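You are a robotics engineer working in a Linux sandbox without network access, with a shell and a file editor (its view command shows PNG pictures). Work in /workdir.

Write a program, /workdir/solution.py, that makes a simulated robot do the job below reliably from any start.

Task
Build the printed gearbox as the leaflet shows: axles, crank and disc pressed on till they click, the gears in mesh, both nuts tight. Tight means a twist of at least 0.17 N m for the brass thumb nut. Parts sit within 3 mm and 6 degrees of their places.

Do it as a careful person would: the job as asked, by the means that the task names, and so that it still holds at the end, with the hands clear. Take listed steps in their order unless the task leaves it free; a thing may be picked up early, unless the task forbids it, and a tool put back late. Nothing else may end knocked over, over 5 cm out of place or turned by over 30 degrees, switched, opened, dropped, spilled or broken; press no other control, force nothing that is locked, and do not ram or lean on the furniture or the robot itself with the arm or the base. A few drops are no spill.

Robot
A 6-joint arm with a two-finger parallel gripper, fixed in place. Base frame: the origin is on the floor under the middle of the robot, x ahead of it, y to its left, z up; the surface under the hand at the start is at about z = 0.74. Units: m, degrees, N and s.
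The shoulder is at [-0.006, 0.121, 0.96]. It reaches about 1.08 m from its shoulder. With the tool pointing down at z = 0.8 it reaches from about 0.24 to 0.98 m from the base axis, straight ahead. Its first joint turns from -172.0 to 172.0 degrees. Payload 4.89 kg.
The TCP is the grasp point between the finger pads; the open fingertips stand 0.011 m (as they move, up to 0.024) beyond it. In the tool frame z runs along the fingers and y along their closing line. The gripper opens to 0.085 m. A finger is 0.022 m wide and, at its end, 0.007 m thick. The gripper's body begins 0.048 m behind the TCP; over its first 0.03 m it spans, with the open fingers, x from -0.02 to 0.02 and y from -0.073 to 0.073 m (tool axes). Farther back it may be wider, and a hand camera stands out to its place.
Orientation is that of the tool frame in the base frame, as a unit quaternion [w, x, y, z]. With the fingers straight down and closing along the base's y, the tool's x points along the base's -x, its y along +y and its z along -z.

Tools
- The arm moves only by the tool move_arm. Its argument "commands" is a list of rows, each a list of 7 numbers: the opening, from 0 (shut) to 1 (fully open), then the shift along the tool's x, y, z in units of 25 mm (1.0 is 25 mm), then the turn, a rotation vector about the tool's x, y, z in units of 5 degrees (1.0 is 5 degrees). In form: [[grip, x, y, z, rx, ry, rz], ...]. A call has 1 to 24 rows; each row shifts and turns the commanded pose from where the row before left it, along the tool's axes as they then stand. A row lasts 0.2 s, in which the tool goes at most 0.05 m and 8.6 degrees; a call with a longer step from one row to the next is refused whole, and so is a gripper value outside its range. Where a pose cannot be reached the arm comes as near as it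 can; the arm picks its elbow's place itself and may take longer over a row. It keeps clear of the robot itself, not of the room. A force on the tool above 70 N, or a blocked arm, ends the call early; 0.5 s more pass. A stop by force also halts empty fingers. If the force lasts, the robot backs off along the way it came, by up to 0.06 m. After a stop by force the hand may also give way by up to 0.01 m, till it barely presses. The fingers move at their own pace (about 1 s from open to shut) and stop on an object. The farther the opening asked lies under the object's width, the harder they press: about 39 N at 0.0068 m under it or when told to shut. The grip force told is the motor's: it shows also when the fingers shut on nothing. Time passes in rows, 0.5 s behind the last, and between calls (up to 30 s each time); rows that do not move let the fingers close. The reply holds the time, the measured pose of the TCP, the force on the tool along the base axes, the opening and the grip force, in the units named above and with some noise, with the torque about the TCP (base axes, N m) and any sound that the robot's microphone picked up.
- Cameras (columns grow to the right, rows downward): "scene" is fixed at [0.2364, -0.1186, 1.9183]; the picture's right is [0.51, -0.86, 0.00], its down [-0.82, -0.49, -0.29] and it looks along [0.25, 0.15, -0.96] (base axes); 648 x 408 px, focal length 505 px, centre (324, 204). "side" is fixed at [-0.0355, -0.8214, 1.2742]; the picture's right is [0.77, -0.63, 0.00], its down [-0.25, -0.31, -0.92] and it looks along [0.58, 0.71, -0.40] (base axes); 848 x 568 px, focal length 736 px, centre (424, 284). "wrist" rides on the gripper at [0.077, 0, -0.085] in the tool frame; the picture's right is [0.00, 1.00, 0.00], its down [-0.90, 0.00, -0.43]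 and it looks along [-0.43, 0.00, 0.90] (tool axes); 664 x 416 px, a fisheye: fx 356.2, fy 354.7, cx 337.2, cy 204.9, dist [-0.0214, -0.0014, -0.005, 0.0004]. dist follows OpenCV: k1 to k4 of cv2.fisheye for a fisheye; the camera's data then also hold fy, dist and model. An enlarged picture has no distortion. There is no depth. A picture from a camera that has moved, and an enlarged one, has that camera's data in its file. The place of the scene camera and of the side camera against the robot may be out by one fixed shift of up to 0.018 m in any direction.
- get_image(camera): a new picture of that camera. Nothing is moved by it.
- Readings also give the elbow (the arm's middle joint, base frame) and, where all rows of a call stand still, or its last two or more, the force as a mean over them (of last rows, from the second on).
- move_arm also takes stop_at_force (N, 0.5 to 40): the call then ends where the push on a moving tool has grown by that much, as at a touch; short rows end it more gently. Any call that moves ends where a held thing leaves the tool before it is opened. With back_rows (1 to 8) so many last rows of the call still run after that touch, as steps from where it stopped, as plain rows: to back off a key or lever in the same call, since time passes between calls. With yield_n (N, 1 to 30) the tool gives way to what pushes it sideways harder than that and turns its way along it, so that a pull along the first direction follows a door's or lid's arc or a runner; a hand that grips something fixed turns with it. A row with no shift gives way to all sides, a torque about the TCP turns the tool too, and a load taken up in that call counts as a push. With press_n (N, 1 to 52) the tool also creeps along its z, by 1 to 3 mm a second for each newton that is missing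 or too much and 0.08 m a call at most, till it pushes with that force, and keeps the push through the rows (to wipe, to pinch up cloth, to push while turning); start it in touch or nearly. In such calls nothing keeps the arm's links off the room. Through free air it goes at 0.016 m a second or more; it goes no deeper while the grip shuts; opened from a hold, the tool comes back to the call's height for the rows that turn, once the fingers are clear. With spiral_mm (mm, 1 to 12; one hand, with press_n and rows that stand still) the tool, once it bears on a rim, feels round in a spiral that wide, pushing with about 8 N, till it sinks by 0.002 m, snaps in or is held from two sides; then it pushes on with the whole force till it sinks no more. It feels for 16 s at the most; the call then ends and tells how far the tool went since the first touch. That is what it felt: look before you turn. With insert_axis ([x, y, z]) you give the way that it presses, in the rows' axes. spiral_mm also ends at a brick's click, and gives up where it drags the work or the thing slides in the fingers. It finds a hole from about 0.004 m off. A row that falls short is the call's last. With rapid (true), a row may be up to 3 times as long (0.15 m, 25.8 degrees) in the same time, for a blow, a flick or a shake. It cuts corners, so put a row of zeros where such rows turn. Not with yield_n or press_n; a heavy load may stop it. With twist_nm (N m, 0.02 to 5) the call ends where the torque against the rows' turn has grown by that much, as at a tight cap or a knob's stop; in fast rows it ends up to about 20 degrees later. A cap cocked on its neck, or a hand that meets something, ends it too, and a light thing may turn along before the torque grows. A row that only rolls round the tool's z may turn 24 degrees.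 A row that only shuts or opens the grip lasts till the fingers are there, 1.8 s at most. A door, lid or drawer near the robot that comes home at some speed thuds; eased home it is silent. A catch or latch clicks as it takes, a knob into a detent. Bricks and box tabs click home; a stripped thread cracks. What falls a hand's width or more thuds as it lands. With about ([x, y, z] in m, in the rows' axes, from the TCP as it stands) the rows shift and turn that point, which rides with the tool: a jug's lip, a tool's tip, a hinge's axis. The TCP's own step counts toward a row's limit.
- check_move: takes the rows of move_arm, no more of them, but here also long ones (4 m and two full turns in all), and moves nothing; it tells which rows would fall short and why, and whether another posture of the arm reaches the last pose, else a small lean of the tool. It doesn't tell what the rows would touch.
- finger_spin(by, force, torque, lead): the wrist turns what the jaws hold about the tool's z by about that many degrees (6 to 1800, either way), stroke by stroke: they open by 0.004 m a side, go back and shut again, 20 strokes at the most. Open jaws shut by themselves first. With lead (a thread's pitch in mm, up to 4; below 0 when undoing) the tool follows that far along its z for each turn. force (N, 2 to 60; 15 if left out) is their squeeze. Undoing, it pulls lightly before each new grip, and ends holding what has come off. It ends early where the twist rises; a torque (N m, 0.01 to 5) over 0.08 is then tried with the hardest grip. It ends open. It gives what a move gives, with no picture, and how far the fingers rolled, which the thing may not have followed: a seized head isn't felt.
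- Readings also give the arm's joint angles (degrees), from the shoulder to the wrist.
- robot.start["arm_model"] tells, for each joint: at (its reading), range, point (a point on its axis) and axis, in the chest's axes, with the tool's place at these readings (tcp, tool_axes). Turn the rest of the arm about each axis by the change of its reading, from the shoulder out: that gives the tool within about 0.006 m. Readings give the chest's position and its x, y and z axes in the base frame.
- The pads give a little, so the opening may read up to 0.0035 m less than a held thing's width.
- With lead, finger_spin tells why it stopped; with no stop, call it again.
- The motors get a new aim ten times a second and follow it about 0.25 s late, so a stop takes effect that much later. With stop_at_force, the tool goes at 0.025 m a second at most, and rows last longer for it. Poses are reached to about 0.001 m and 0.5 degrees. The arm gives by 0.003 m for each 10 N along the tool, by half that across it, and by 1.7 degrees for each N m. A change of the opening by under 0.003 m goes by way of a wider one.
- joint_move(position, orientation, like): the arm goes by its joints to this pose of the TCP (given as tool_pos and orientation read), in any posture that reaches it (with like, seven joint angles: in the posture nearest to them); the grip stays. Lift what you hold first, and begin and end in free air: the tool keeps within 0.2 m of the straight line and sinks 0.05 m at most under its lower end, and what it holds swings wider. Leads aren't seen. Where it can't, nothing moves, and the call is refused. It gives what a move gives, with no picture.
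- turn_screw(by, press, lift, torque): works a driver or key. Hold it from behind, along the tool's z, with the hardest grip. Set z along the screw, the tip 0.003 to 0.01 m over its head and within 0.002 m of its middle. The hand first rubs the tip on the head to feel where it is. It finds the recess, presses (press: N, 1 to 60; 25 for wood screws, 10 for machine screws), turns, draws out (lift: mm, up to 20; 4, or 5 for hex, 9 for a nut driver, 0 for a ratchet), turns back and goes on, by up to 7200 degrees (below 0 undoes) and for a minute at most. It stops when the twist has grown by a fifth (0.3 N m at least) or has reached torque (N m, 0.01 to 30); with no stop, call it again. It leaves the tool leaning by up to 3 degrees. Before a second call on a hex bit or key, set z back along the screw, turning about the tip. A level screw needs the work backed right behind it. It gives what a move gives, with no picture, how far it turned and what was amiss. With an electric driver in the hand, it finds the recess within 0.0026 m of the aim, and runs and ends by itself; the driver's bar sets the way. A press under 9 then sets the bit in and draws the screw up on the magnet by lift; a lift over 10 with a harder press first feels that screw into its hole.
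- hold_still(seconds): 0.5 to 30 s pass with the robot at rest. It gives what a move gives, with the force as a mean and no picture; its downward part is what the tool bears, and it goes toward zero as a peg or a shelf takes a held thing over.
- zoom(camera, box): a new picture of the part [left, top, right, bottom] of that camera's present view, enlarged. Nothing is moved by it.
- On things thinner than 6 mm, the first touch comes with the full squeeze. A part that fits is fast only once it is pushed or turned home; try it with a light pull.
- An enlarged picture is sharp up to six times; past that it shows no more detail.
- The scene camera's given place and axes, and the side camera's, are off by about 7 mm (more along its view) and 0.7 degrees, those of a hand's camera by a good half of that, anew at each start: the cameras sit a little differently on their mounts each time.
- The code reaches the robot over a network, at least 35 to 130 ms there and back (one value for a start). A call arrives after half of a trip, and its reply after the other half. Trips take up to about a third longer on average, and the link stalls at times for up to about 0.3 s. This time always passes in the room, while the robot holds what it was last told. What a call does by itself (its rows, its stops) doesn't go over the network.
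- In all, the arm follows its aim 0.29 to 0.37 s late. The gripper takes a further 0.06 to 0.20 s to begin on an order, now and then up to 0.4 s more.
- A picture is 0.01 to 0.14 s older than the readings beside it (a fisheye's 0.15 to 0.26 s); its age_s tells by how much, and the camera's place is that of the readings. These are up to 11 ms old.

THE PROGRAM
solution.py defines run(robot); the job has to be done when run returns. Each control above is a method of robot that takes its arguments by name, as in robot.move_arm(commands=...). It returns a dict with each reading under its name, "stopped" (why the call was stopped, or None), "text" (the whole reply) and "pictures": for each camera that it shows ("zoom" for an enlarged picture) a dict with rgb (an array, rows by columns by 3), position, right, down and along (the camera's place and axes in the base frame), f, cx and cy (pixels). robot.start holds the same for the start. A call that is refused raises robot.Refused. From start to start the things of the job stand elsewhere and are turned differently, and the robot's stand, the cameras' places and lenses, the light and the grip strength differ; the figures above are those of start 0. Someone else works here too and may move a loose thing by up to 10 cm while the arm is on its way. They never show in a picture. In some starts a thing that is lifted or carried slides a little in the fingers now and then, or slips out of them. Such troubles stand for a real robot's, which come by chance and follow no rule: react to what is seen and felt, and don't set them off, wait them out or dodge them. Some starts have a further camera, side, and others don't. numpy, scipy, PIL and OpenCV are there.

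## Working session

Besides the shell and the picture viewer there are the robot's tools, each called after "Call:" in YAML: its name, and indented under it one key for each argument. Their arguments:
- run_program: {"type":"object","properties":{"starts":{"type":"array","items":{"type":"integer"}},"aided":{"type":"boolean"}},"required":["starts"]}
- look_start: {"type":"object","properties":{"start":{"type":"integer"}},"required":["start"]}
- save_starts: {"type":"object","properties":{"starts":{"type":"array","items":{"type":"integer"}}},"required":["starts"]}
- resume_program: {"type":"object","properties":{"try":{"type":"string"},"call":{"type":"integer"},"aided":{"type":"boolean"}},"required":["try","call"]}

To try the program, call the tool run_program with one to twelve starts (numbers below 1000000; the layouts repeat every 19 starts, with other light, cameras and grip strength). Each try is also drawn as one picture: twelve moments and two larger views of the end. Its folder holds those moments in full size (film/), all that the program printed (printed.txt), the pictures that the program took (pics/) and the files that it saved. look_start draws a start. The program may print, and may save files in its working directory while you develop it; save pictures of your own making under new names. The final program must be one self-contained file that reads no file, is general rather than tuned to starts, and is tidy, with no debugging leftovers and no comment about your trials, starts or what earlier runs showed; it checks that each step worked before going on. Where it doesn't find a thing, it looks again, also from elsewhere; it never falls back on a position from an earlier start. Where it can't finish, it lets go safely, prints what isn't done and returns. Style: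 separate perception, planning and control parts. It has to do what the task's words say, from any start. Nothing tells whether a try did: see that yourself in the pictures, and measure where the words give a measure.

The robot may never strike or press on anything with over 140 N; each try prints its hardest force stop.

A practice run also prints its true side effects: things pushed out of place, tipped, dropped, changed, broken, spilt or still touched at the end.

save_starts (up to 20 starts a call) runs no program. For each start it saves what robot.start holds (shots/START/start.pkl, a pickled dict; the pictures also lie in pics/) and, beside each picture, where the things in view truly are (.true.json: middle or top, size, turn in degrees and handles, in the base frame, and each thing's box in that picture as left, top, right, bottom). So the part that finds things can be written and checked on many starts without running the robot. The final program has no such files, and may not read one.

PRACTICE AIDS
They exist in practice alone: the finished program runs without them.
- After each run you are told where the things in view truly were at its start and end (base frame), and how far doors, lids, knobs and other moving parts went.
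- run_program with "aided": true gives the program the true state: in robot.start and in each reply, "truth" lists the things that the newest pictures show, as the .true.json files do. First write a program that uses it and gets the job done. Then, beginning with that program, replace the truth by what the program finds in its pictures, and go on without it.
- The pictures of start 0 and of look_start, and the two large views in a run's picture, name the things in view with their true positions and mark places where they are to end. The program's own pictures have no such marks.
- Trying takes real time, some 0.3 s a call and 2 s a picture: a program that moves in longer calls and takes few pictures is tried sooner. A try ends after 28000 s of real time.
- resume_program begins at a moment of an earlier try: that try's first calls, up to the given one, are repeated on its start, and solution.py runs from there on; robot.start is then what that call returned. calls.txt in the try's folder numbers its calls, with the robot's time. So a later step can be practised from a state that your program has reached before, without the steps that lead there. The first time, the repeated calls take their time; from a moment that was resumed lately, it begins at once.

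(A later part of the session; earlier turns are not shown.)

```bash
cd /workdir; cat src/e_arm.py src/e_plan.py
```

```text
# ======================================================================== planning

def hand_axes(yaw, pitch=0.0):
    """Tool axes that point down, leaning by `pitch` about the closing line; the camera looks towards `yaw`."""
    return rotation(UP * yaw) @ np.diag([-1.0, 1.0, -1.0]) @ rotation((0, pitch, 0))


@dataclass
class Posture:
    swivel: float       # the first joint
    roll: float         # the last joint
    stretch: float      # the share of its full length that the arm spans
    reach: float        # the distance of the wrist from the first joint's axis
    skew: float         # how far the tool leans out of the arm's plane
    wrist: np.ndarray   # the middles of the three wrist joints

    def possible(self, slack=0.0):
        return (0.185 - 0.005 * slack < self.stretch < 0.982 + 0.006 * slack and self.reach > 0.2 and abs(self.roll) < 170 + 2 * slack
                and abs(self.swivel) < 165 and abs(self.skew) < 60)


class Kinematics:
    """Closed-form postures of the arm, with the elbow up as it starts."""

    def __init__(self, start):
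        model = start["arm_model"]
        points, side = np.array(model["point"]), np.array(model["axis"][1])
        self.origin = points[0] + start["chest position"]
        offsets = (points - points[0]) @ side
        flat = points - offsets[:, None] * side
        self.upper_arm, self.forearm = length(flat[3] - flat[1]), length(flat[4] - flat[3])
        self.offset, self.wrist_width = offsets[6], offsets[6] - offsets[4]
        self.wrist_length, self.hand_length = length(flat[6] - flat[5]) / np.sqrt(2), length(model["tcp"] - points[6])
        self.hand_length += self.wrist_length

    def posture(self, pose):
        along = pose[:3, 2]
        outer = pose[:3, 3] - along * self.hand_length
        away = outer - self.origin
        swivel = heading(away) - np.degrees(np.arcsin(min(1.0, self.offset / (length(away[:2]) + 1e-9))))
        side = direction(swivel + 90)
        link = np.cross(side, along)
        link /= length(link) + 1e-9
        middle = outer + link * self.wrist_length
        roll = np.degrees(np.arctan2(np.cross(link, pose[:3, 0]) @ along, link @ pose[:3, 0]))
        inner = middle - side * self.wrist_width
        stretch = length(middle - side * self.offset - self.origin) / (self.upper_arm + self.forearm)
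        skew = np.degrees(np.arcsin(side @ along))
        return Posture(swivel, roll, stretch, length(away[:2]), skew, np.array([outer, middle, inner]))

    def blend(self, start, goal, step=45 * MM):
        """Poses on the way to the goal: round the first joint, with the last one turning evenly within its range."""
        first, last = self.posture(start), self.posture(goal)
        spin = (last.swivel - last.roll) - (first.swivel - first.roll)
        lean = rotation_vector((rotation(UP * spin) @ start[:3, :3]).T @ goal[:3, :3])
        ends = np.array([(heading(away), length(away[:2]), away[2]) for away in np.array([start, goal])[:, :3, 3] - self.origin])

        def between(share):
            angle, radius, z = ends[0] + (ends[1] - ends[0]) * share
            pose = frame(self.origin + direction(angle) * radius + UP * z,
                         axes=rotation(UP * spin * share) @ start[:3, :3] @ rotation(lean * share))
            return pose @ frame(yaw=first.roll + (last.roll - first.roll) * share - self.posture(pose).roll)

        count = 1
        while True:
            poses = [between(share) for share in np.linspace(0, 1, count + 1)]
            steps = [inverse(before) @ after for before, after in zip(poses, poses[1:])]
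            excess = max(max(length(one[:3, 3]) / step, length(rotation_vector(one)) / 8) for one in steps)
            if excess <= 1.001:
                return poses[1:]
            count = int(np.ceil(count * excess))

    def drawn_in(self, pose, by=0.0):
        """The pose brought nearer to the robot by at least so much, and till it is within reach."""
        inward = -direction(heading(pose[:3, 3] - self.origin))
        pose = shifted(pose, inward * np.clip(self.posture(pose).reach - 0.35, 0, by))
        while self.posture(pose).stretch > 0.982 and self.posture(pose).reach > 0.35:
            pose = shifted(pose, inward * 5 * MM)
        return pose


class Space:
    """The things that the hand has to keep clear of."""

    def __init__(self, kinematics, table, things):
        self.kinematics, self.table, self.things = kinematics, table, things
        self.points = np.vstack([thing.cloud for thing in things] + [np.zeros((0, 3))])

    def keep_near(self, point, reach):
        self.points = self.points[length(self.points - point) < reach]

    def room(self, pose, gap, load=None, above=-np.inf):
        """The least distance of the hand, the wrist and a load from the table and from what stands `above` a level."""
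        hand, wrist = hand_model(round(gap / MM)), self.kinematics.posture(pose).wrist
        points = self.points[self.points[:, 2] > above]
        local = apply(inverse(pose), points)
        near = local[(abs(local[:, :2]) < (0.13, 0.11)).all(1) & (local[:, 2] < 0.05) & (local[:, 2] > -0.22)]
        high = points[points[:, 2] > wrist[:, 2].min() - 0.09]
        gaps = [hand.distance(near), HOUSING.distance(near) - 3 * MM, length(high[:, None] - wrist).ravel() - 0.07]
        if above < self.table:
            corners = apply(pose, np.vstack([hand.corners, HOUSING.corners]))
            gaps += [corners[:, 2] - self.table, wrist[:, 2] - 0.07 - self.table]
        if load is not None:
            near = local[length(local - load.middle) < load.model.radius + load.model.height + 0.02]
            gaps.append(load.model.distance(apply(inverse(load.pose), near)))
        return np.concatenate(gaps + [[0.03]]).min()

    def level_to_pass(self, start, goal, width):
        """The top of the highest thing, the leaflet aside, near the way between two poses."""
        track = np.array([pose[:2, 3] for pose in [start, *self.kinematics.blend(start, goal)]])
        tops = [self.table]
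        for thing in self.things:
            if thing.model is not LEAFLET and length(track - thing.middle[:2]).min() < thing.model.radius + width:
                tops.append(thing.cloud[:, 2].max())
        return max(tops)

    def route(self, start, goal, gap, load=None):
        """Poses that lead to the goal, if possible up, over everything and down; None if there is no clear way."""
        corners = hand_model(round(gap / MM)).corners
        if load is not None:
            corners = np.vstack([corners, load.cloud])
        level = self.level_to_pass(start, goal, 0.12 if load is None else 0.08 + load.model.radius) + 0.02
        given = min(self.room(start, gap, load), self.room(goal, gap, load)) - MM

        def raised(pose, extra, inward):
            lack = level + extra - apply(pose, corners)[:, 2].min()
            return self.kinematics.drawn_in(shifted(pose, UP * max(0, lack)), inward)

        def leaving(pose, manner, extra, inward):
            """The stops from a pose to the height of travel: straight up, aslant, or first back along the fingers."""
            first = (raised(pose, extra, 0), pose, pose @ frame(-UP * 0.1))[manner]
            return [pose, first, raised(first if manner == 2 else pose, extra, inward)]

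        def legs(stops, step):
            return [self.kinematics.blend(here, there, step) for here, there in zip(stops, stops[1:]) if not np.allclose(here, there)]

        detours = ((0, 0), (0.04, 0), (0, 0.1), (0.05, 0.2), (0.1, 0.3), (0.1, 0.5), (-0.1, 0.1))
        for least, (out, down), detour in product((8 * MM, 3 * MM), sorted(product(range(3), repeat=2), key=max), detours):
            stops = leaving(start, out, *detour) + leaving(goal, down, *detour)[::-1]
            if all(self.kinematics.posture(pose).possible(slack=2) and self.room(pose, gap, load) > min(least, given)
                   for leg in legs(stops, 15 * MM) for pose in leg):
                return [pose for leg in legs(stops, 45 * MM) for pose in (*leg, leg[-1])]
        return None

    def lookout(self, target, distance, yaw, pitch=0.0, roll=0.0, bearing=25.0):
        """The pose from which the camera has the target at a distance, `bearing` degrees off the tool's z."""
        axes = hand_axes(yaw, pitch) @ rotation((roll, 0, 0))
        sight = rotation((0, -bearing, 0)) @ UP * distance
        return frame(target - axes @ (CAMERA_ON_TOOL[:3, 3] + sight), axes=axes)

    def free(self, pose, gap=WIDEST):
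        return self.kinematics.posture(pose).possible() and self.room(pose, gap) > 20 * MM

    def viewpoints(self, target, distance, yaw, bearing=25.0, blockers=()):
        """Free poses with a clear sight of the target, those nearest to the wish first."""
        choices = product((1, 1.25, 1.55, 2), range(-180, 180, 20), (0, -10, 10, -20, 20, -30, 30))
        for far, turn, pitch in sorted(choices, key=lambda c: c[0] * 3 + abs(c[1]) / 60 + abs(c[2]) / 14):
            pose = self.lookout(target, distance * far, yaw + turn, pitch, bearing=bearing)
            eye = apply(pose, CAMERA_ON_TOOL[:3, 3])
            if self.free(pose) and not any(thing.hides(target[None], eye)[0] for thing in blockers):
                yield pose


@dataclass
class Hold:
    """Where the pads bear on a part (mm): their distance, the stretch of its axis, and the level of the fingertips."""
    width: float
    zone: tuple
    level: float
    yaws: tuple = tuple(range(0, 360, 15))
    x: float = 0


BY_SMALL_WHEEL, BY_BIG_WHEEL = Hold(27.4, (9, 18), 10, tuple(range(15, 360, 30))), Hold(56, (0, 9), -2)
HOLDS = {AXLE: [Hold(8, (10, 70), 45)], SHORT: [Hold(18, (0, 9), 1.5)], MEDIUM: [Hold(18, (0, 18), 4)],
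         LONG: [Hold(18, (0, 27), 13)], PILLAR: [Hold(18, (0, 46), 30)], NUT: [Hold(24.6, (0, 11.5), 2)],
         PINION: [Hold(17.8, (18, 66), 46)], RED: [Hold(17.8, (9, 39), 20), BY_BIG_WHEEL],
         BLUE: [BY_SMALL_WHEEL, BY_BIG_WHEEL], GREEN: [BY_SMALL_WHEEL, BY_BIG_WHEEL],
         BAR: [Hold(30, (0, 8), -2, (0, 180))], DISC: [Hold(52, (15, 24), 12)],
         CRANK: [Hold(26, (0, 15), 2, (0, 180)), Hold(12, (21, 40), 24, x=33.2)]}


@dataclass
class Step:
    """A part's place (mm): along the base, the height of its foot over the deck, and the height at which it enters."""
    model: Model
    x: float
    seat: float
    entry: float = 56
    loose: float = 0    # how far above its seat it comes to rest before it is pressed or screwed home
    clicks: bool = False

    @property
    def place(self):
        return np.array([self.x, 0, DECK + self.seat]) * MM

    def __str__(self):
        return f"the {self.model.name} at x = {self.x:.0f} mm"


STEPS = [*(Step(AXLE, x, -14, 0, 2, True) for x in AXLE_X),
         Step(SHORT, AXLE_X[1], 0), Step(MEDIUM, AXLE_X[2], 0), Step(LONG, AXLE_X[3], 0),
         Step(PINION, AXLE_X[0], 0), Step(BLUE, AXLE_X[1], 9), Step(GREEN, AXLE_X[2], 18), Step(RED, AXLE_X[3], 27),
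         Step(PILLAR, -STUD, 0, 68), Step(PILLAR, STUD, 0, 68), Step(MEDIUM, AXLE_X[1], 27), Step(SHORT, AXLE_X[2], 36),
         Step(BAR, 0, 46, 68), Step(NUT, -STUD, 54, 68, 6), Step(NUT, STUD, 54, 68, 6),
         Step(CRANK, AXLE_X[0], 56, 66, 5, True), Step(DISC, AXLE_X[3], 56, 66, 5, True)]
DRIVEN_BY = {BLUE: PINION, GREEN: BLUE, RED: GREEN}
TOOTH = 360 / 26
HOVER = 80 * MM      # the height over the deck at which a part is lined up
SEATED = 2.5 * MM    # how high a part may seem to be in a picture and yet be in its place


@dataclass
class Grip:
    part: Thing
    pose: np.ndarray
    width: float
    opening: float
    direct: bool    # whether the part can go to its place without being set down first
    cost: float


def upright_pitch(held):
    """The lean of the tool at which the part in the hand stands upright."""
    return float(np.degrees(np.arctan2(held.pose[0, 2], -held.pose[2, 2])))


def hanging(up, gap):
    """How far the hand, with a margin for the camera, hangs under the TCP if `up` is the vertical in the tool's frame."""
    return np.maximum(-(up @ hand_model(round(gap / MM)).corners.T).min(-1), 4 * MM - (up @ HOUSING.corners.T).min(-1))


def lowest(pose, gap):
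    return pose[2, 3] - hanging(pose[2, :3], gap)


def alike(pose, other):
    """Whether the fingers stand about the same way in two poses."""
    local = inverse(pose) @ other
    return length(local[:3, 3]) < 12 * MM and abs(local[1, 1]) > 0.9 and local[2, 2] > 0.95


def setting(held, width):
    """How best to set a part down, upright or an axle flat: the cost, the tool's lean, and its height over the table."""
    pitches = np.arange(-65, 61, 5) + upright_pitch(held) % 5
    ups = np.column_stack([np.sin(np.radians(pitches)), 0 * pitches, -np.cos(np.radians(pitches))])
    amiss = abs(abs(wrap(pitches - upright_pitch(held))) - 90 * (held.model is AXLE))
    part, hand = -(ups @ held.cloud.T).min(1), hanging(ups, width) + 1.2 * MM
    costs = amiss / 8 + np.maximum(0, hand - part) / (2 * MM) + np.maximum(0, abs(pitches) - 50) / 10
    return min(zip(costs, pitches, np.maximum(part, hand)))


class Planner:
    """Chooses grips, and the poses of the hand at a part's place, from what is known of the bench."""

    def __init__(self, kinematics, bench):
        self.kinematics, self.bench = kinematics, bench
        self.failed = []    # poses of the tool at which a grip did not work

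    def space(self, *extra, without=None):
        loose = [part for part in self.bench.loose if part is not without]
        return Space(self.kinematics, self.bench.table, [*self.bench.fixed, *loose, *extra])

    def reaches(self, pose, rise, slack=0):
        return all(self.kinematics.posture(shifted(pose, UP * z)).possible(slack) for z in (0, rise))

    def wanted_yaw(self, model):
        """The turn that a part should have on the base, and the period after which it is as good again."""
        if model in DRIVEN_BY:
            driver = next(part for part in self.bench.fitted if part.model is DRIVEN_BY[model])
            return TOOTH / 2 - driver.yaw * 12 / 26, TOOTH
        return 0, model.period if model in (BAR, CRANK) else 0

    def seated(self, held, step, yaw):
        """The pose of the tool, turned about so, at which the part in the hand is in its place."""
        base, (wanted, period) = self.bench.base, self.wanted_yaw(step.model)
        pose = frame(axes=hand_axes(yaw, upright_pitch(held)))
        if period:
            pose = frame(yaw=wrap(base.yaw + wanted - held.at(pose @ held.pose).yaw, period)) @ pose
        return shifted(pose, apply(base.pose, step.place) - apply(pose, held.position))

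    def seating(self, held, width, step, slack=0):
        """The best such pose, with the fingers across the base if they can be; None if there is none."""
        space, options = self.space(), []
        for turn in sorted(range(0, 360, 15), key=lambda turn: abs(wrap(turn, 180))):
            pose = self.seated(held, step, self.bench.base.yaw + turn)
            roll = abs(self.kinematics.posture(pose).roll)
            if self.reaches(pose, HOVER - step.seat * MM, slack) and roll < (140 if step.model is NUT else 163) + 4 * slack:
                floor = pose[2, 3] - fingertip(width) - 12 * MM
                room = min(space.room(pose, gap, above=floor) for gap in (width, width + 10 * MM))
                if room > -slack * MM and lowest(pose, width) > self.bench.table + 10 * MM:
                    options.append((abs(wrap(turn, 180)) / 30 + roll / 180 + max(0, 1 - room / (3 * MM)), len(options), pose))
            if options and min(options)[0] < abs(wrap(turn, 180)) / 30:
                break
        return min(options)[2] if options else None

    def pushing(self, point, height):
        """Poses of the shut hand, straight above a point, from which it can press on it."""
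        space = self.space()
        for turn in sorted(range(0, 360, 15), key=lambda turn: abs(wrap(turn - 90, 180))):
            pose = frame(point + UP * fingertip(0), axes=hand_axes(self.bench.base.yaw + turn))
            if self.reaches(pose, height) and space.room(pose, 0, above=point[2] + MM) > 2 * MM:
                yield shifted(pose, UP * height)

    def parking(self, held, width, near):
        """A pose of the tool that sets the part down on a free spot within easy reach; None if there is none."""
        _, pitch, height = setting(held, width)
        space, origin = self.space(), self.kinematics.origin
        runs = [np.arange(low + 0.1, high - 0.1, 0.02) for low, high in BENCH_TOP]
        spots = [self.bench.support(apply(self.bench.pose, (x, y, 0))) for x, y in product(*runs)]
        spots = [spot for spot in spots if 0.42 < length((spot - origin)[:2]) < 0.75]
        for spot in sorted(spots, key=lambda spot: length(spot - near)):
            others = space.points[space.points[:, 2] > spot[2] + MM]
            if spot[2] > self.bench.table + 10 * MM or length((others - spot)[:, :2]).min() < held.model.radius + 0.04:
                continue
            for turn in sorted(range(-180, 180, 30), key=abs):
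                pose = frame(UP * (spot[2] + height), axes=hand_axes(heading(spot - origin) + turn, pitch))
                pose = shifted(pose, (spot - apply(pose, held.middle)) * [1, 1, 0])
                if self.reaches(pose, 0.08) and space.room(pose, width + 20 * MM, above=spot[2] + MM) > 12 * MM:
                    return pose
        return None

    def grip_options(self, part):
        """Ways to take a part with their costs, the cheapest first: hold, yaw, lean, shift across, lift and spare opening."""
        axis, options = part.pose[:3, 2], []
        for rank, hold in enumerate(HOLDS[part.model]):
            yaws = part.yaw + np.array(hold.yaws) if abs(axis[2]) > 0.96 else heading(axis) + np.array([0, 180])
            for yaw, pitch in product(yaws, (0, *(side * lean for lean in (8, 16, 24, 32, 40, 45, 50, 60) for side in (-1, 1)))):
                askew = np.degrees(np.arccos(np.clip(-hand_axes(yaw, pitch)[:, 2] @ axis, -1, 1)))
                cost = 3 * rank + askew / 10 + max(0, abs(pitch) - 45) / 5 + (2 if pitch else 0)
                options += [(cost + abs(shift) / 5 + lift / 4 + (14 - spare) / 8, hold, yaw, pitch, shift * MM, lift * MM, spare * MM)
                            for shift, lift, spare in product((0, -4, 4, -8, 8), (0, 2, 4.5, 8), (14, 7))]
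        return sorted(options, key=lambda option: option[0])

    def grip(self, part, step):
        """The best grip on a part for a step, from either end if that is all the same; None if there is none."""
        around = self.space(without=part)
        around.keep_near(part.middle, 0.4)
        ends = [part, part.reversed()] if part.model in REVERSIBLE and tilt(part.pose) > 45 else [part]
        return min(filter(None, (self.best_grip(end, step, around) for end in ends)), key=lambda grip: grip.cost, default=None)

    def best_grip(self, part, step, around):
        ground = min(self.bench.support(part.middle)[2], part.footing[2])
        itself, best, least = Space(self.kinematics, ground, [part]), None, np.inf
        for cost, hold, yaw, pitch, shift, lift, spare in self.grip_options(part):
            if cost >= least:
                break
            width, axes = hold.width * MM, hand_axes(yaw, pitch)
            first, last = max(hold.level, hold.zone[0]), hold.zone[1]
            pinch = apply(part.pose, np.array([hold.x, 0, (first + last) / 2]) * MM)
            pose = frame(pinch + axes @ (shift, 0, ((first + last) / 2 - hold.level) * MM - fingertip(width)), axes=axes)
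            pose = shifted(pose, UP * (lift + max(0, ground + 1.2 * MM - lowest(pose, width))))
            held = part.at(inverse(pose) @ part.pose)
            line = apply(held.pose, [(hold.x * MM, 0, z * MM) for z in np.arange(hold.zone[0] + 0.5, hold.zone[1])])
            contact = ((abs(line[:, 0]) < 9.5 * MM) & (line[:, 2] < fingertip(width)) & (line[:, 2] > -0.015)).sum()
            cost += 2 * max(0, 1 - contact / (last - first)) + 4 * sum(alike(pose, other) for other in self.failed)
            if contact < 3 or cost >= least or not self.reaches(pose, part.model.height + 0.02):
                continue
            plain = hold is HOLDS[part.model][0] and abs(upright_pitch(held)) < 3 and not (shift and part.model is NUT)
            direct, detour = plain or part.model in (AXLE, BAR), (12 if part.model is AXLE else 3) + setting(held, width)[0]
            if not direct and cost + detour >= least:
                continue
            room = min(around.room(pose, gap, above=ground + MM) for gap in (width + spare, width + 2 * MM))
            cost += max(0, 7 - room / MM) / 2 + abs(self.kinematics.posture(pose).roll) / 400
            if room < 0.6 * MM or cost >= least or itself.room(pose, width + 3 * MM, above=ground) < 0.2 * MM:
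                continue
            way_out = min(around.room(shifted(pose, UP * z), width + spare) for z in (0.03, 0.06, 0.09))
            cost += max(0, 10 - way_out / MM) / 2 + 15 * (way_out < min(room, 4 * MM) - MM)
            direct = direct and self.seating(held, width, step) is not None
            cost += 0 if direct else detour
            if cost < least:
                best, least = Grip(part, pose, width, width + spare, direct, cost), cost
        return best

    def bearing_on(self, part, space):
        """Poses in which the shut fingertips bear on the top of a part, the plainest and freest first."""
        foot, cloud, options = part.footing, part.cloud, []
        apart = length((cloud - foot)[:, :2])
        top = np.r_[foot[:2], cloud[apart < apart.min() + 4 * MM, 2].max()]
        tips = np.array([(x, y, fingertip(0)) for x, y in product((-11 * MM, 11 * MM), (-7 * MM, 7 * MM))])
        for yaw, pitch, roll in product(range(0, 360, 15), range(-50, 51, 10), range(-45, 46, 15)):
            axes = hand_axes(yaw, pitch) @ rotation((roll, 0, 0))
            corners = tips @ axes.T
            pose = frame(top - corners[corners[:, 2] < corners[:, 2].min() + MM].mean(0), axes=axes)
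            if self.reaches(pose, 0.02) and space.room(pose, 0) > 2 * MM:
                options.append((np.hypot(pitch, roll) / 10 - min(space.room(pose, 0) / MM, 8), len(options), pose))
        return [pose for _, _, pose in sorted(options)]

    def dragging(self, part):
        """Such a pose, and a shift that draws the part into the open; None if there is none."""
        space, foot, ways = self.space(without=part), part.footing, []
        space.keep_near(foot, 0.4)
        others = space.points[space.points[:, 2] > foot[2] + MM]
        for way in (direction(yaw) * far for yaw, far in product(range(0, 360, 15), (0.03, 0.06))):
            gaps = [part.at(shifted(part.pose, way * share)).distance(others).min(initial=0.06) for share in np.linspace(0, 1, 9)]
            remote = abs(length((foot + way - self.kinematics.origin)[:2]) - 0.6)
            if min(gaps) > min(gaps[0], 2 * MM) - MM and self.bench.holds(foot + 2 * way):
                ways.append((remote / 2 - gaps[-1], len(ways), way))
        for (_, _, way), pose in product(sorted(ways), self.bearing_on(part, space)[:40]):
            later = [shifted(pose, way * share) for share in (0.25, 0.5, 0.75, 1)]
            if all(self.reaches(other, 0.02) and space.room(other, 0) > 2 * MM for other in later):
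                return pose, way
        return None
```

```bash
cd /workdir; cat src/f_ctl.py src/g_scout.py
```

```text
# ======================================================================== control

GIVE = 0.3 * MM    # how far the arm gives along the tool for each newton


class Mishap(Exception):
    """Something went amiss that another attempt may mend."""


class Impasse(Exception):
    """The work cannot go on."""


class Arm:
    """The robot's calls in terms of poses."""

    def __init__(self, robot):
        self.robot = robot
        self.kinematics = Kinematics(robot.start)
        self.lens = robot.start["pictures"].get("wrist") or robot.get_image(camera="wrist")["pictures"]["wrist"]
        self.bias = apply(View(self.lens).stated, inverse(CAMERA_ON_TOOL)[:3, 3]) - robot.start["tool_pos"]
        self.mount = np.eye(4)
        self.held = None        # the part in the hand, in the tool's frame
        self.width = 0.0        # of that part, between the pads
        self.lost_at = None     # where a part last slipped out
        self.clicked = False    # whether a click was heard since this was last cleared
        self.read(robot.start)
        self.lose_track()
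        self.opening = min(self.gap, WIDEST)

    @property
    def load(self):
        return self.held.at(self.pose @ self.held.pose)

    def read(self, reply):
        w, x, y, z = reply["orientation"]
        self.pose = frame(reply["tool_pos"] + self.bias, axes=Rotation.from_quat([x, y, z, w]).as_matrix())
        self.gap, self.squeeze = reply["finger_gap"], reply["finger_force"]
        self.force, self.reply = np.array(reply["ft_force"]), reply
        self.clicked = self.clicked or bool(re.search("heard:.*(snap|click)", reply["text"]))
        return reply

    @property
    def fell_short(self):
        return "out of reach" in self.reply["text"]

    def send(self, rows, **options):
        """Runs rows, and tells why they were stopped if they were."""
        try:
            return self.read(self.robot.move_arm(commands=rows, **options))["stopped"]
        except self.robot.Refused as refusal:
            raise Mishap(f"a move was refused: {refusal}") from refusal

    def follow(self, poses, still=1, **options):
        """Runs through the poses; tells whether the arm got through without a stop."""
        grip = float(np.clip(self.opening / WIDEST, 0, 1))
        poses = [*poses] + [poses[-1] if poses else self.aim] * still
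        for first in range(0, len(poses), 24):
            path = [self.aim, *poses[first:first + 24]]
            steps = [inverse(before) @ after for before, after in zip(path, path[1:])]
            rows = [[grip, *(step[:3, 3] / 0.025).tolist(), *(rotation_vector(step) / 5).tolist()] for step in steps]
            stopped = self.send(rows, **options)
            if not (stopped or options or self.fell_short) and length(self.pose[:3, 3] - path[-1][:3, 3]) > 3 * MM:
                stopped = self.send([[grip] + [0] * 6] * 4)
            self.track(path, stopped, "press_n" in options)
            if self.held and self.gap < self.width - 5 * MM:
                self.lost_at, self.held = self.load.middle, None
                raise Mishap("it slipped out of the fingers")
            if stopped or self.fell_short:
                return not stopped
        return True

    def track(self, path, stopped, pressed):
        """Keeps up with the commanded pose, from which the next rows will start."""
        here = self.pose[:3, 3]
        strides = length(np.diff([pose[:3, 3] for pose in path], axis=0))
        self.aim = path[-1]
        self.doubt += (0.003 * strides.sum()) ** 2
        if stopped and "on the row's line" in stopped:
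            row = min(int(re.search(r"row (\d+)", stopped).group(1)), len(path) - 1)
            before, line = path[row - 1], path[row][:3, 3] - path[row - 1][:3, 3]
            self.aim = shifted(before, line * ((here - before[:3, 3]) @ line) / (line @ line + 1e-12))
        elif stopped or self.fell_short:
            self.lose_track()
        elif pressed:
            self.aim = shifted(self.aim, UP * (here[2] - self.aim[2, 3] - self.force[2] * GIVE))
            self.doubt += (0.5 * MM) ** 2
        elif strides.sum() > 2 * MM and length(self.force) < 2:
            scatter = (0.5 * MM if strides.max() < 6 * MM else 1.4 * MM) ** 2
            gain = self.doubt / (self.doubt + scatter)
            self.aim = shifted(self.aim, gain * (here - self.aim[:3, 3]))
            self.aim = turned(self.aim, 0.3 * rotation_vector(self.pose @ inverse(self.aim)), self.aim[:3, 3])
            self.doubt *= 1 - gain

    def lose_track(self):
        self.aim, self.doubt = self.pose, MM ** 2

    def move(self, goal, step=45 * MM, **options):
        return self.follow(self.kinematics.blend(self.aim, goal, step), **options)

    def shift(self, offset, **options):
        return self.move(shifted(self.aim, offset), **options)

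    def set_fingers(self, opening, **options):
        self.opening = opening
        self.follow([], **options)

    def spin(self, **options):
        self.read(self.robot.finger_spin(**options))
        self.opening = self.gap
        self.lose_track()

    def view(self, centre=None, radius=0.0):
        """A picture from the hand camera: all that it sees, or an enlarged part around a point."""
        if centre is None:
            picture = self.robot.get_image(camera="wrist")["pictures"]["wrist"]
        else:
            whole = View(self.lens)
            whole.stated = self.pose @ CAMERA_ON_TOOL
            whole.remount(self.mount)
            half = np.clip(radius / whole.pixel(centre), 56, whole.size[1] / 2)
            middle = np.clip(whole.project(centre), half, whole.size - half)
            box = np.r_[middle - half, middle + half].round().astype(int).tolist()
            picture = self.robot.zoom(camera="wrist", box=box)["pictures"]["zoom"]
        view = View(picture, self.mount)
        self.pose = view.stated @ inverse(CAMERA_ON_TOOL)
        view.blockers.append(Thing(hand_model(round(self.gap / MM)), self.pose))
        return view


SURVEY = [(-0.36, 0.67), (-0.12, 0.67), (0.12, 0.67), (0.02, 0.26), (-0.12, 0.26), (-0.36, 0.26),
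          (-0.36, -0.15), (-0.12, -0.15), (0.12, -0.15)]
#              aside, distance, turn, pitch, roll, bearing
CALIBRATION = [(0, 0.27, 0, -15, 0, 25), (0, 0.27, 0, 30, 0, 20), (0, 0.2, 0, 0, 0, 15), (0.12, 0.33, 0, 0, 0, 15),
               (-0.12, 0.33, 0, 0, 0, 15), (0, 0.27, 80, 15, 20, 15), (0, 0.22, 140, 0, 0, 15),
               (0, 0.27, -80, 15, -20, 15), (0, 0.36, -130, 10, 0, 15)]


class Scout:
    """Takes the hand about the bench, and keeps up with what stands where."""

    def __init__(self, arm):
        self.arm = arm
        self.bench = Bench(self.glimpse())
        self.planner = Planner(arm.kinematics, self.bench)

    def glimpse(self):
        """The bench's frame from any camera; the arm swings aside till one of them shows it."""
        arm, pictures = self.arm, self.arm.robot.start["pictures"]
        for swing in (0, -45, 45, -90, 90, None):
            for picture in pictures.values():
                pose = find_bench(View(picture), TABLE)
                if pose is not None:
                    return pose
            if swing is not None:
                arm.move(frame(direction(swing) * 0.5 + UP * (TABLE + 0.42), axes=hand_axes(swing)), still=2)
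                pictures = {name: arm.robot.get_image(camera=name)["pictures"][name] for name in pictures}
        raise Impasse("no camera shows the bridge bar")

    def outward(self, point):
        return heading(point - self.arm.kinematics.origin)

    def travel(self, goals, space=None):
        """Goes to the first of the goals that the arm can get to by a clear way, and tells whether there was one."""
        arm, space = self.arm, space or self.planner.space()
        for goal in islice(goals, 10):
            route = space.route(arm.aim, goal, arm.gap, arm.held)
            if route is not None and not arm.follow(route, still=2):
                raise Mishap("the hand was stopped on its way")
            if route is not None and length(arm.pose[:3, 3] - goal[:3, 3]) < 8 * MM:
                return True
        return False

    def masked(self, view, *things):
        """The view behind some things and the part in the hand."""
        return view.behind([*things, self.arm.load] if self.arm.held else things)

    def scan(self, wishes, distance, bearing, *doubtful):
        """Whole pictures of some points, each from about a given side."""
        space = self.planner.space(*doubtful)
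        return [self.masked(self.arm.view()) for target, yaw in wishes
                if self.travel(space.viewpoints(target, distance, yaw, bearing), space)]

    def survey(self, *doubtful, turn=0):
        bench = self.bench.pose
        return self.scan([(apply(bench, (x, y, 0)), heading(bench[:3, 0]) + turn) for x, y in SURVEY], 0.37, 15, *doubtful)

    def scan_around(self, point, turns=(0, 70, -70), distance=0.33, bearing=15):
        return self.scan([(point, self.outward(point) + turn) for turn in turns], distance, bearing)

    def explore(self):
        """Finds the fixtures, the base, the error of the camera's mount and the parts."""
        bench = self.bench
        for turn in (0, 40, -40):
            doubtful = [bench.leaflet.at(shifted(bench.leaflet.pose, bench.pose[:3, :3] @ (-0.02, y, 0))) for y in (-0.11, 0.09)]
            with suppress(Mishap):
                views = self.survey(*doubtful, turn=turn)
                bench.find_fixtures(views)
                if self.calibrate(find_base([view.behind([bench.leaflet]) for view in views], bench.pose)):
                    break
        else:
            raise Impasse("the base was not found")
        for view in views:
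            view.remount(self.arm.mount)
        bench.find_fixtures(views)
        for fit in bench.resting_parts(views):
            if bench.missing[fit.model]:
                bench.loose.append(fit)
        if bench.missing:
            with suppress(Mishap):
                self.seek(bench.base.position)

    def calibrate(self, base):
        """Finds the camera's mount from pictures of the base, and tells whether they agree."""
        bench, deck, views = self.bench, base.position + UP * DECK * MM, []
        space, yaw = Space(self.arm.kinematics, bench.table + 0.075, [bench.leaflet]), self.outward(deck)
        for aside, distance, turn, *lean in CALIBRATION:
            pose = space.lookout(deck + direction(yaw + 90) * aside, distance, yaw + turn, *lean)
            if space.free(pose) and self.travel([pose], space):
                views.append(self.arm.view(deck, 0.13))
        if len(views) < 4:
            return False
        mount, base = calibrate(views, base)
        if base.match > 0.6:
            self.arm.mount, bench.base, bench.pose[2, 3] = mount, base, base.position[2]
        return base.match > 0.6

    def seek(self, near):
        """Looks for the missing parts around a point, then closer and from more sides, then all over the bench."""
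        bench, spot = self.bench, self.bench.support(near)
        for look in (lambda: self.scan_around(spot), lambda: self.scan_around(spot, (-135, -45, 45, 135), 0.25, 35),
                     self.survey, lambda: self.survey(turn=60), lambda: self.survey(turn=-60)):
            views = look()
            bench.drop_absent(views)
            for find in (bench.resting_parts, bench.stray_parts):
                for fit in find(views)[:4]:
                    part = self.examine(fit) if bench.missing[fit.model] else None
                    bench.loose += bench.new_among([part] if part else [])
                if not bench.missing:
                    return

    def close_up(self, part, turn):
        """An enlarged picture of a part with nothing before it, if there is a place from which to take one."""
        space = self.planner.space(part, without=part)
        others = [thing for thing in space.things if thing is not part]
        if not self.travel(space.viewpoints(part.middle, 0.2, self.outward(part.middle) + turn, 20, others), space):
            return []
        view = self.arm.view(part.middle, max(part.model.radius, part.model.height / 2) + 0.025)
        return [view.behind(thing for thing in others if thing.distance(part.middle)[0] < 0.15)]

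    def examine(self, part):
        """A part as it looks from close by, or None if it does not show there."""
        views, fit = [], Thing(part.model, part.pose)
        for turn in (0, 70, -70):
            views += self.close_up(part, turn)
            if views and self.bench.bears(part):
                fit = fit_part(views, part.model, part.tip, part.footing)
                if fit.match < 0.15:
                    return None
                if fit.match > 0.65 and (len(views) > 1 or not part.tip):
                    return fit
        if len(views) > 1:
            other = self.bench.fit_anyhow(views, part.model, part.middle, part)
            fit = other if other.match > fit.match + 0.07 else fit
        return fit if fit.match > LIKELY else None

    def revisit(self, part):
        """A loose part as it is now, or None if it has gone; a neighbour that has gone is looked for at once."""
        bench, fit = self.bench, self.examine(part)
        bench.loose.remove(part)
        if fit is None:
            return None
        gone = bench.drop_absent([self.arm.view().behind([fit])])
        bench.loose.append(fit)
        if gone:
            self.seek(gone[0])
        return fit if fit in bench.loose else None

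    def seek_base(self):
        bench = self.bench
        base = find_base([view.behind([bench.leaflet]) for view in self.scan_around(bench.base.position)], bench.pose)
        bench.base = base.at(frame(np.r_[base.position[:2], bench.table], base.yaw))

    def on_pin(self, step):
        """The part of a step on its pin, or None if it does not show there from any of three sides."""
        bench, place, fits = self.bench, apply(self.bench.base.pose, step.place), []
        for turn in (None, 90, -90):
            if turn is not None:
                self.travel(self.planner.space().viewpoints(place, 0.22, bench.base.yaw + turn, 30))
            view = self.arm.view(place, 0.09)
            bench.follow_base(view.behind([Thing(step.model, bench.base.pose @ frame(step.place))]))
            fits.append(fit_on_pin(view.behind(bench.fixed), step.model, bench.base, step.place, (step.entry - step.seat) * MM))
            if fits[-1].match > 0.55:
                break
        return max((fit for fit in fits if fit.match > LIKELY), key=lambda fit: fit.match, default=None)
```

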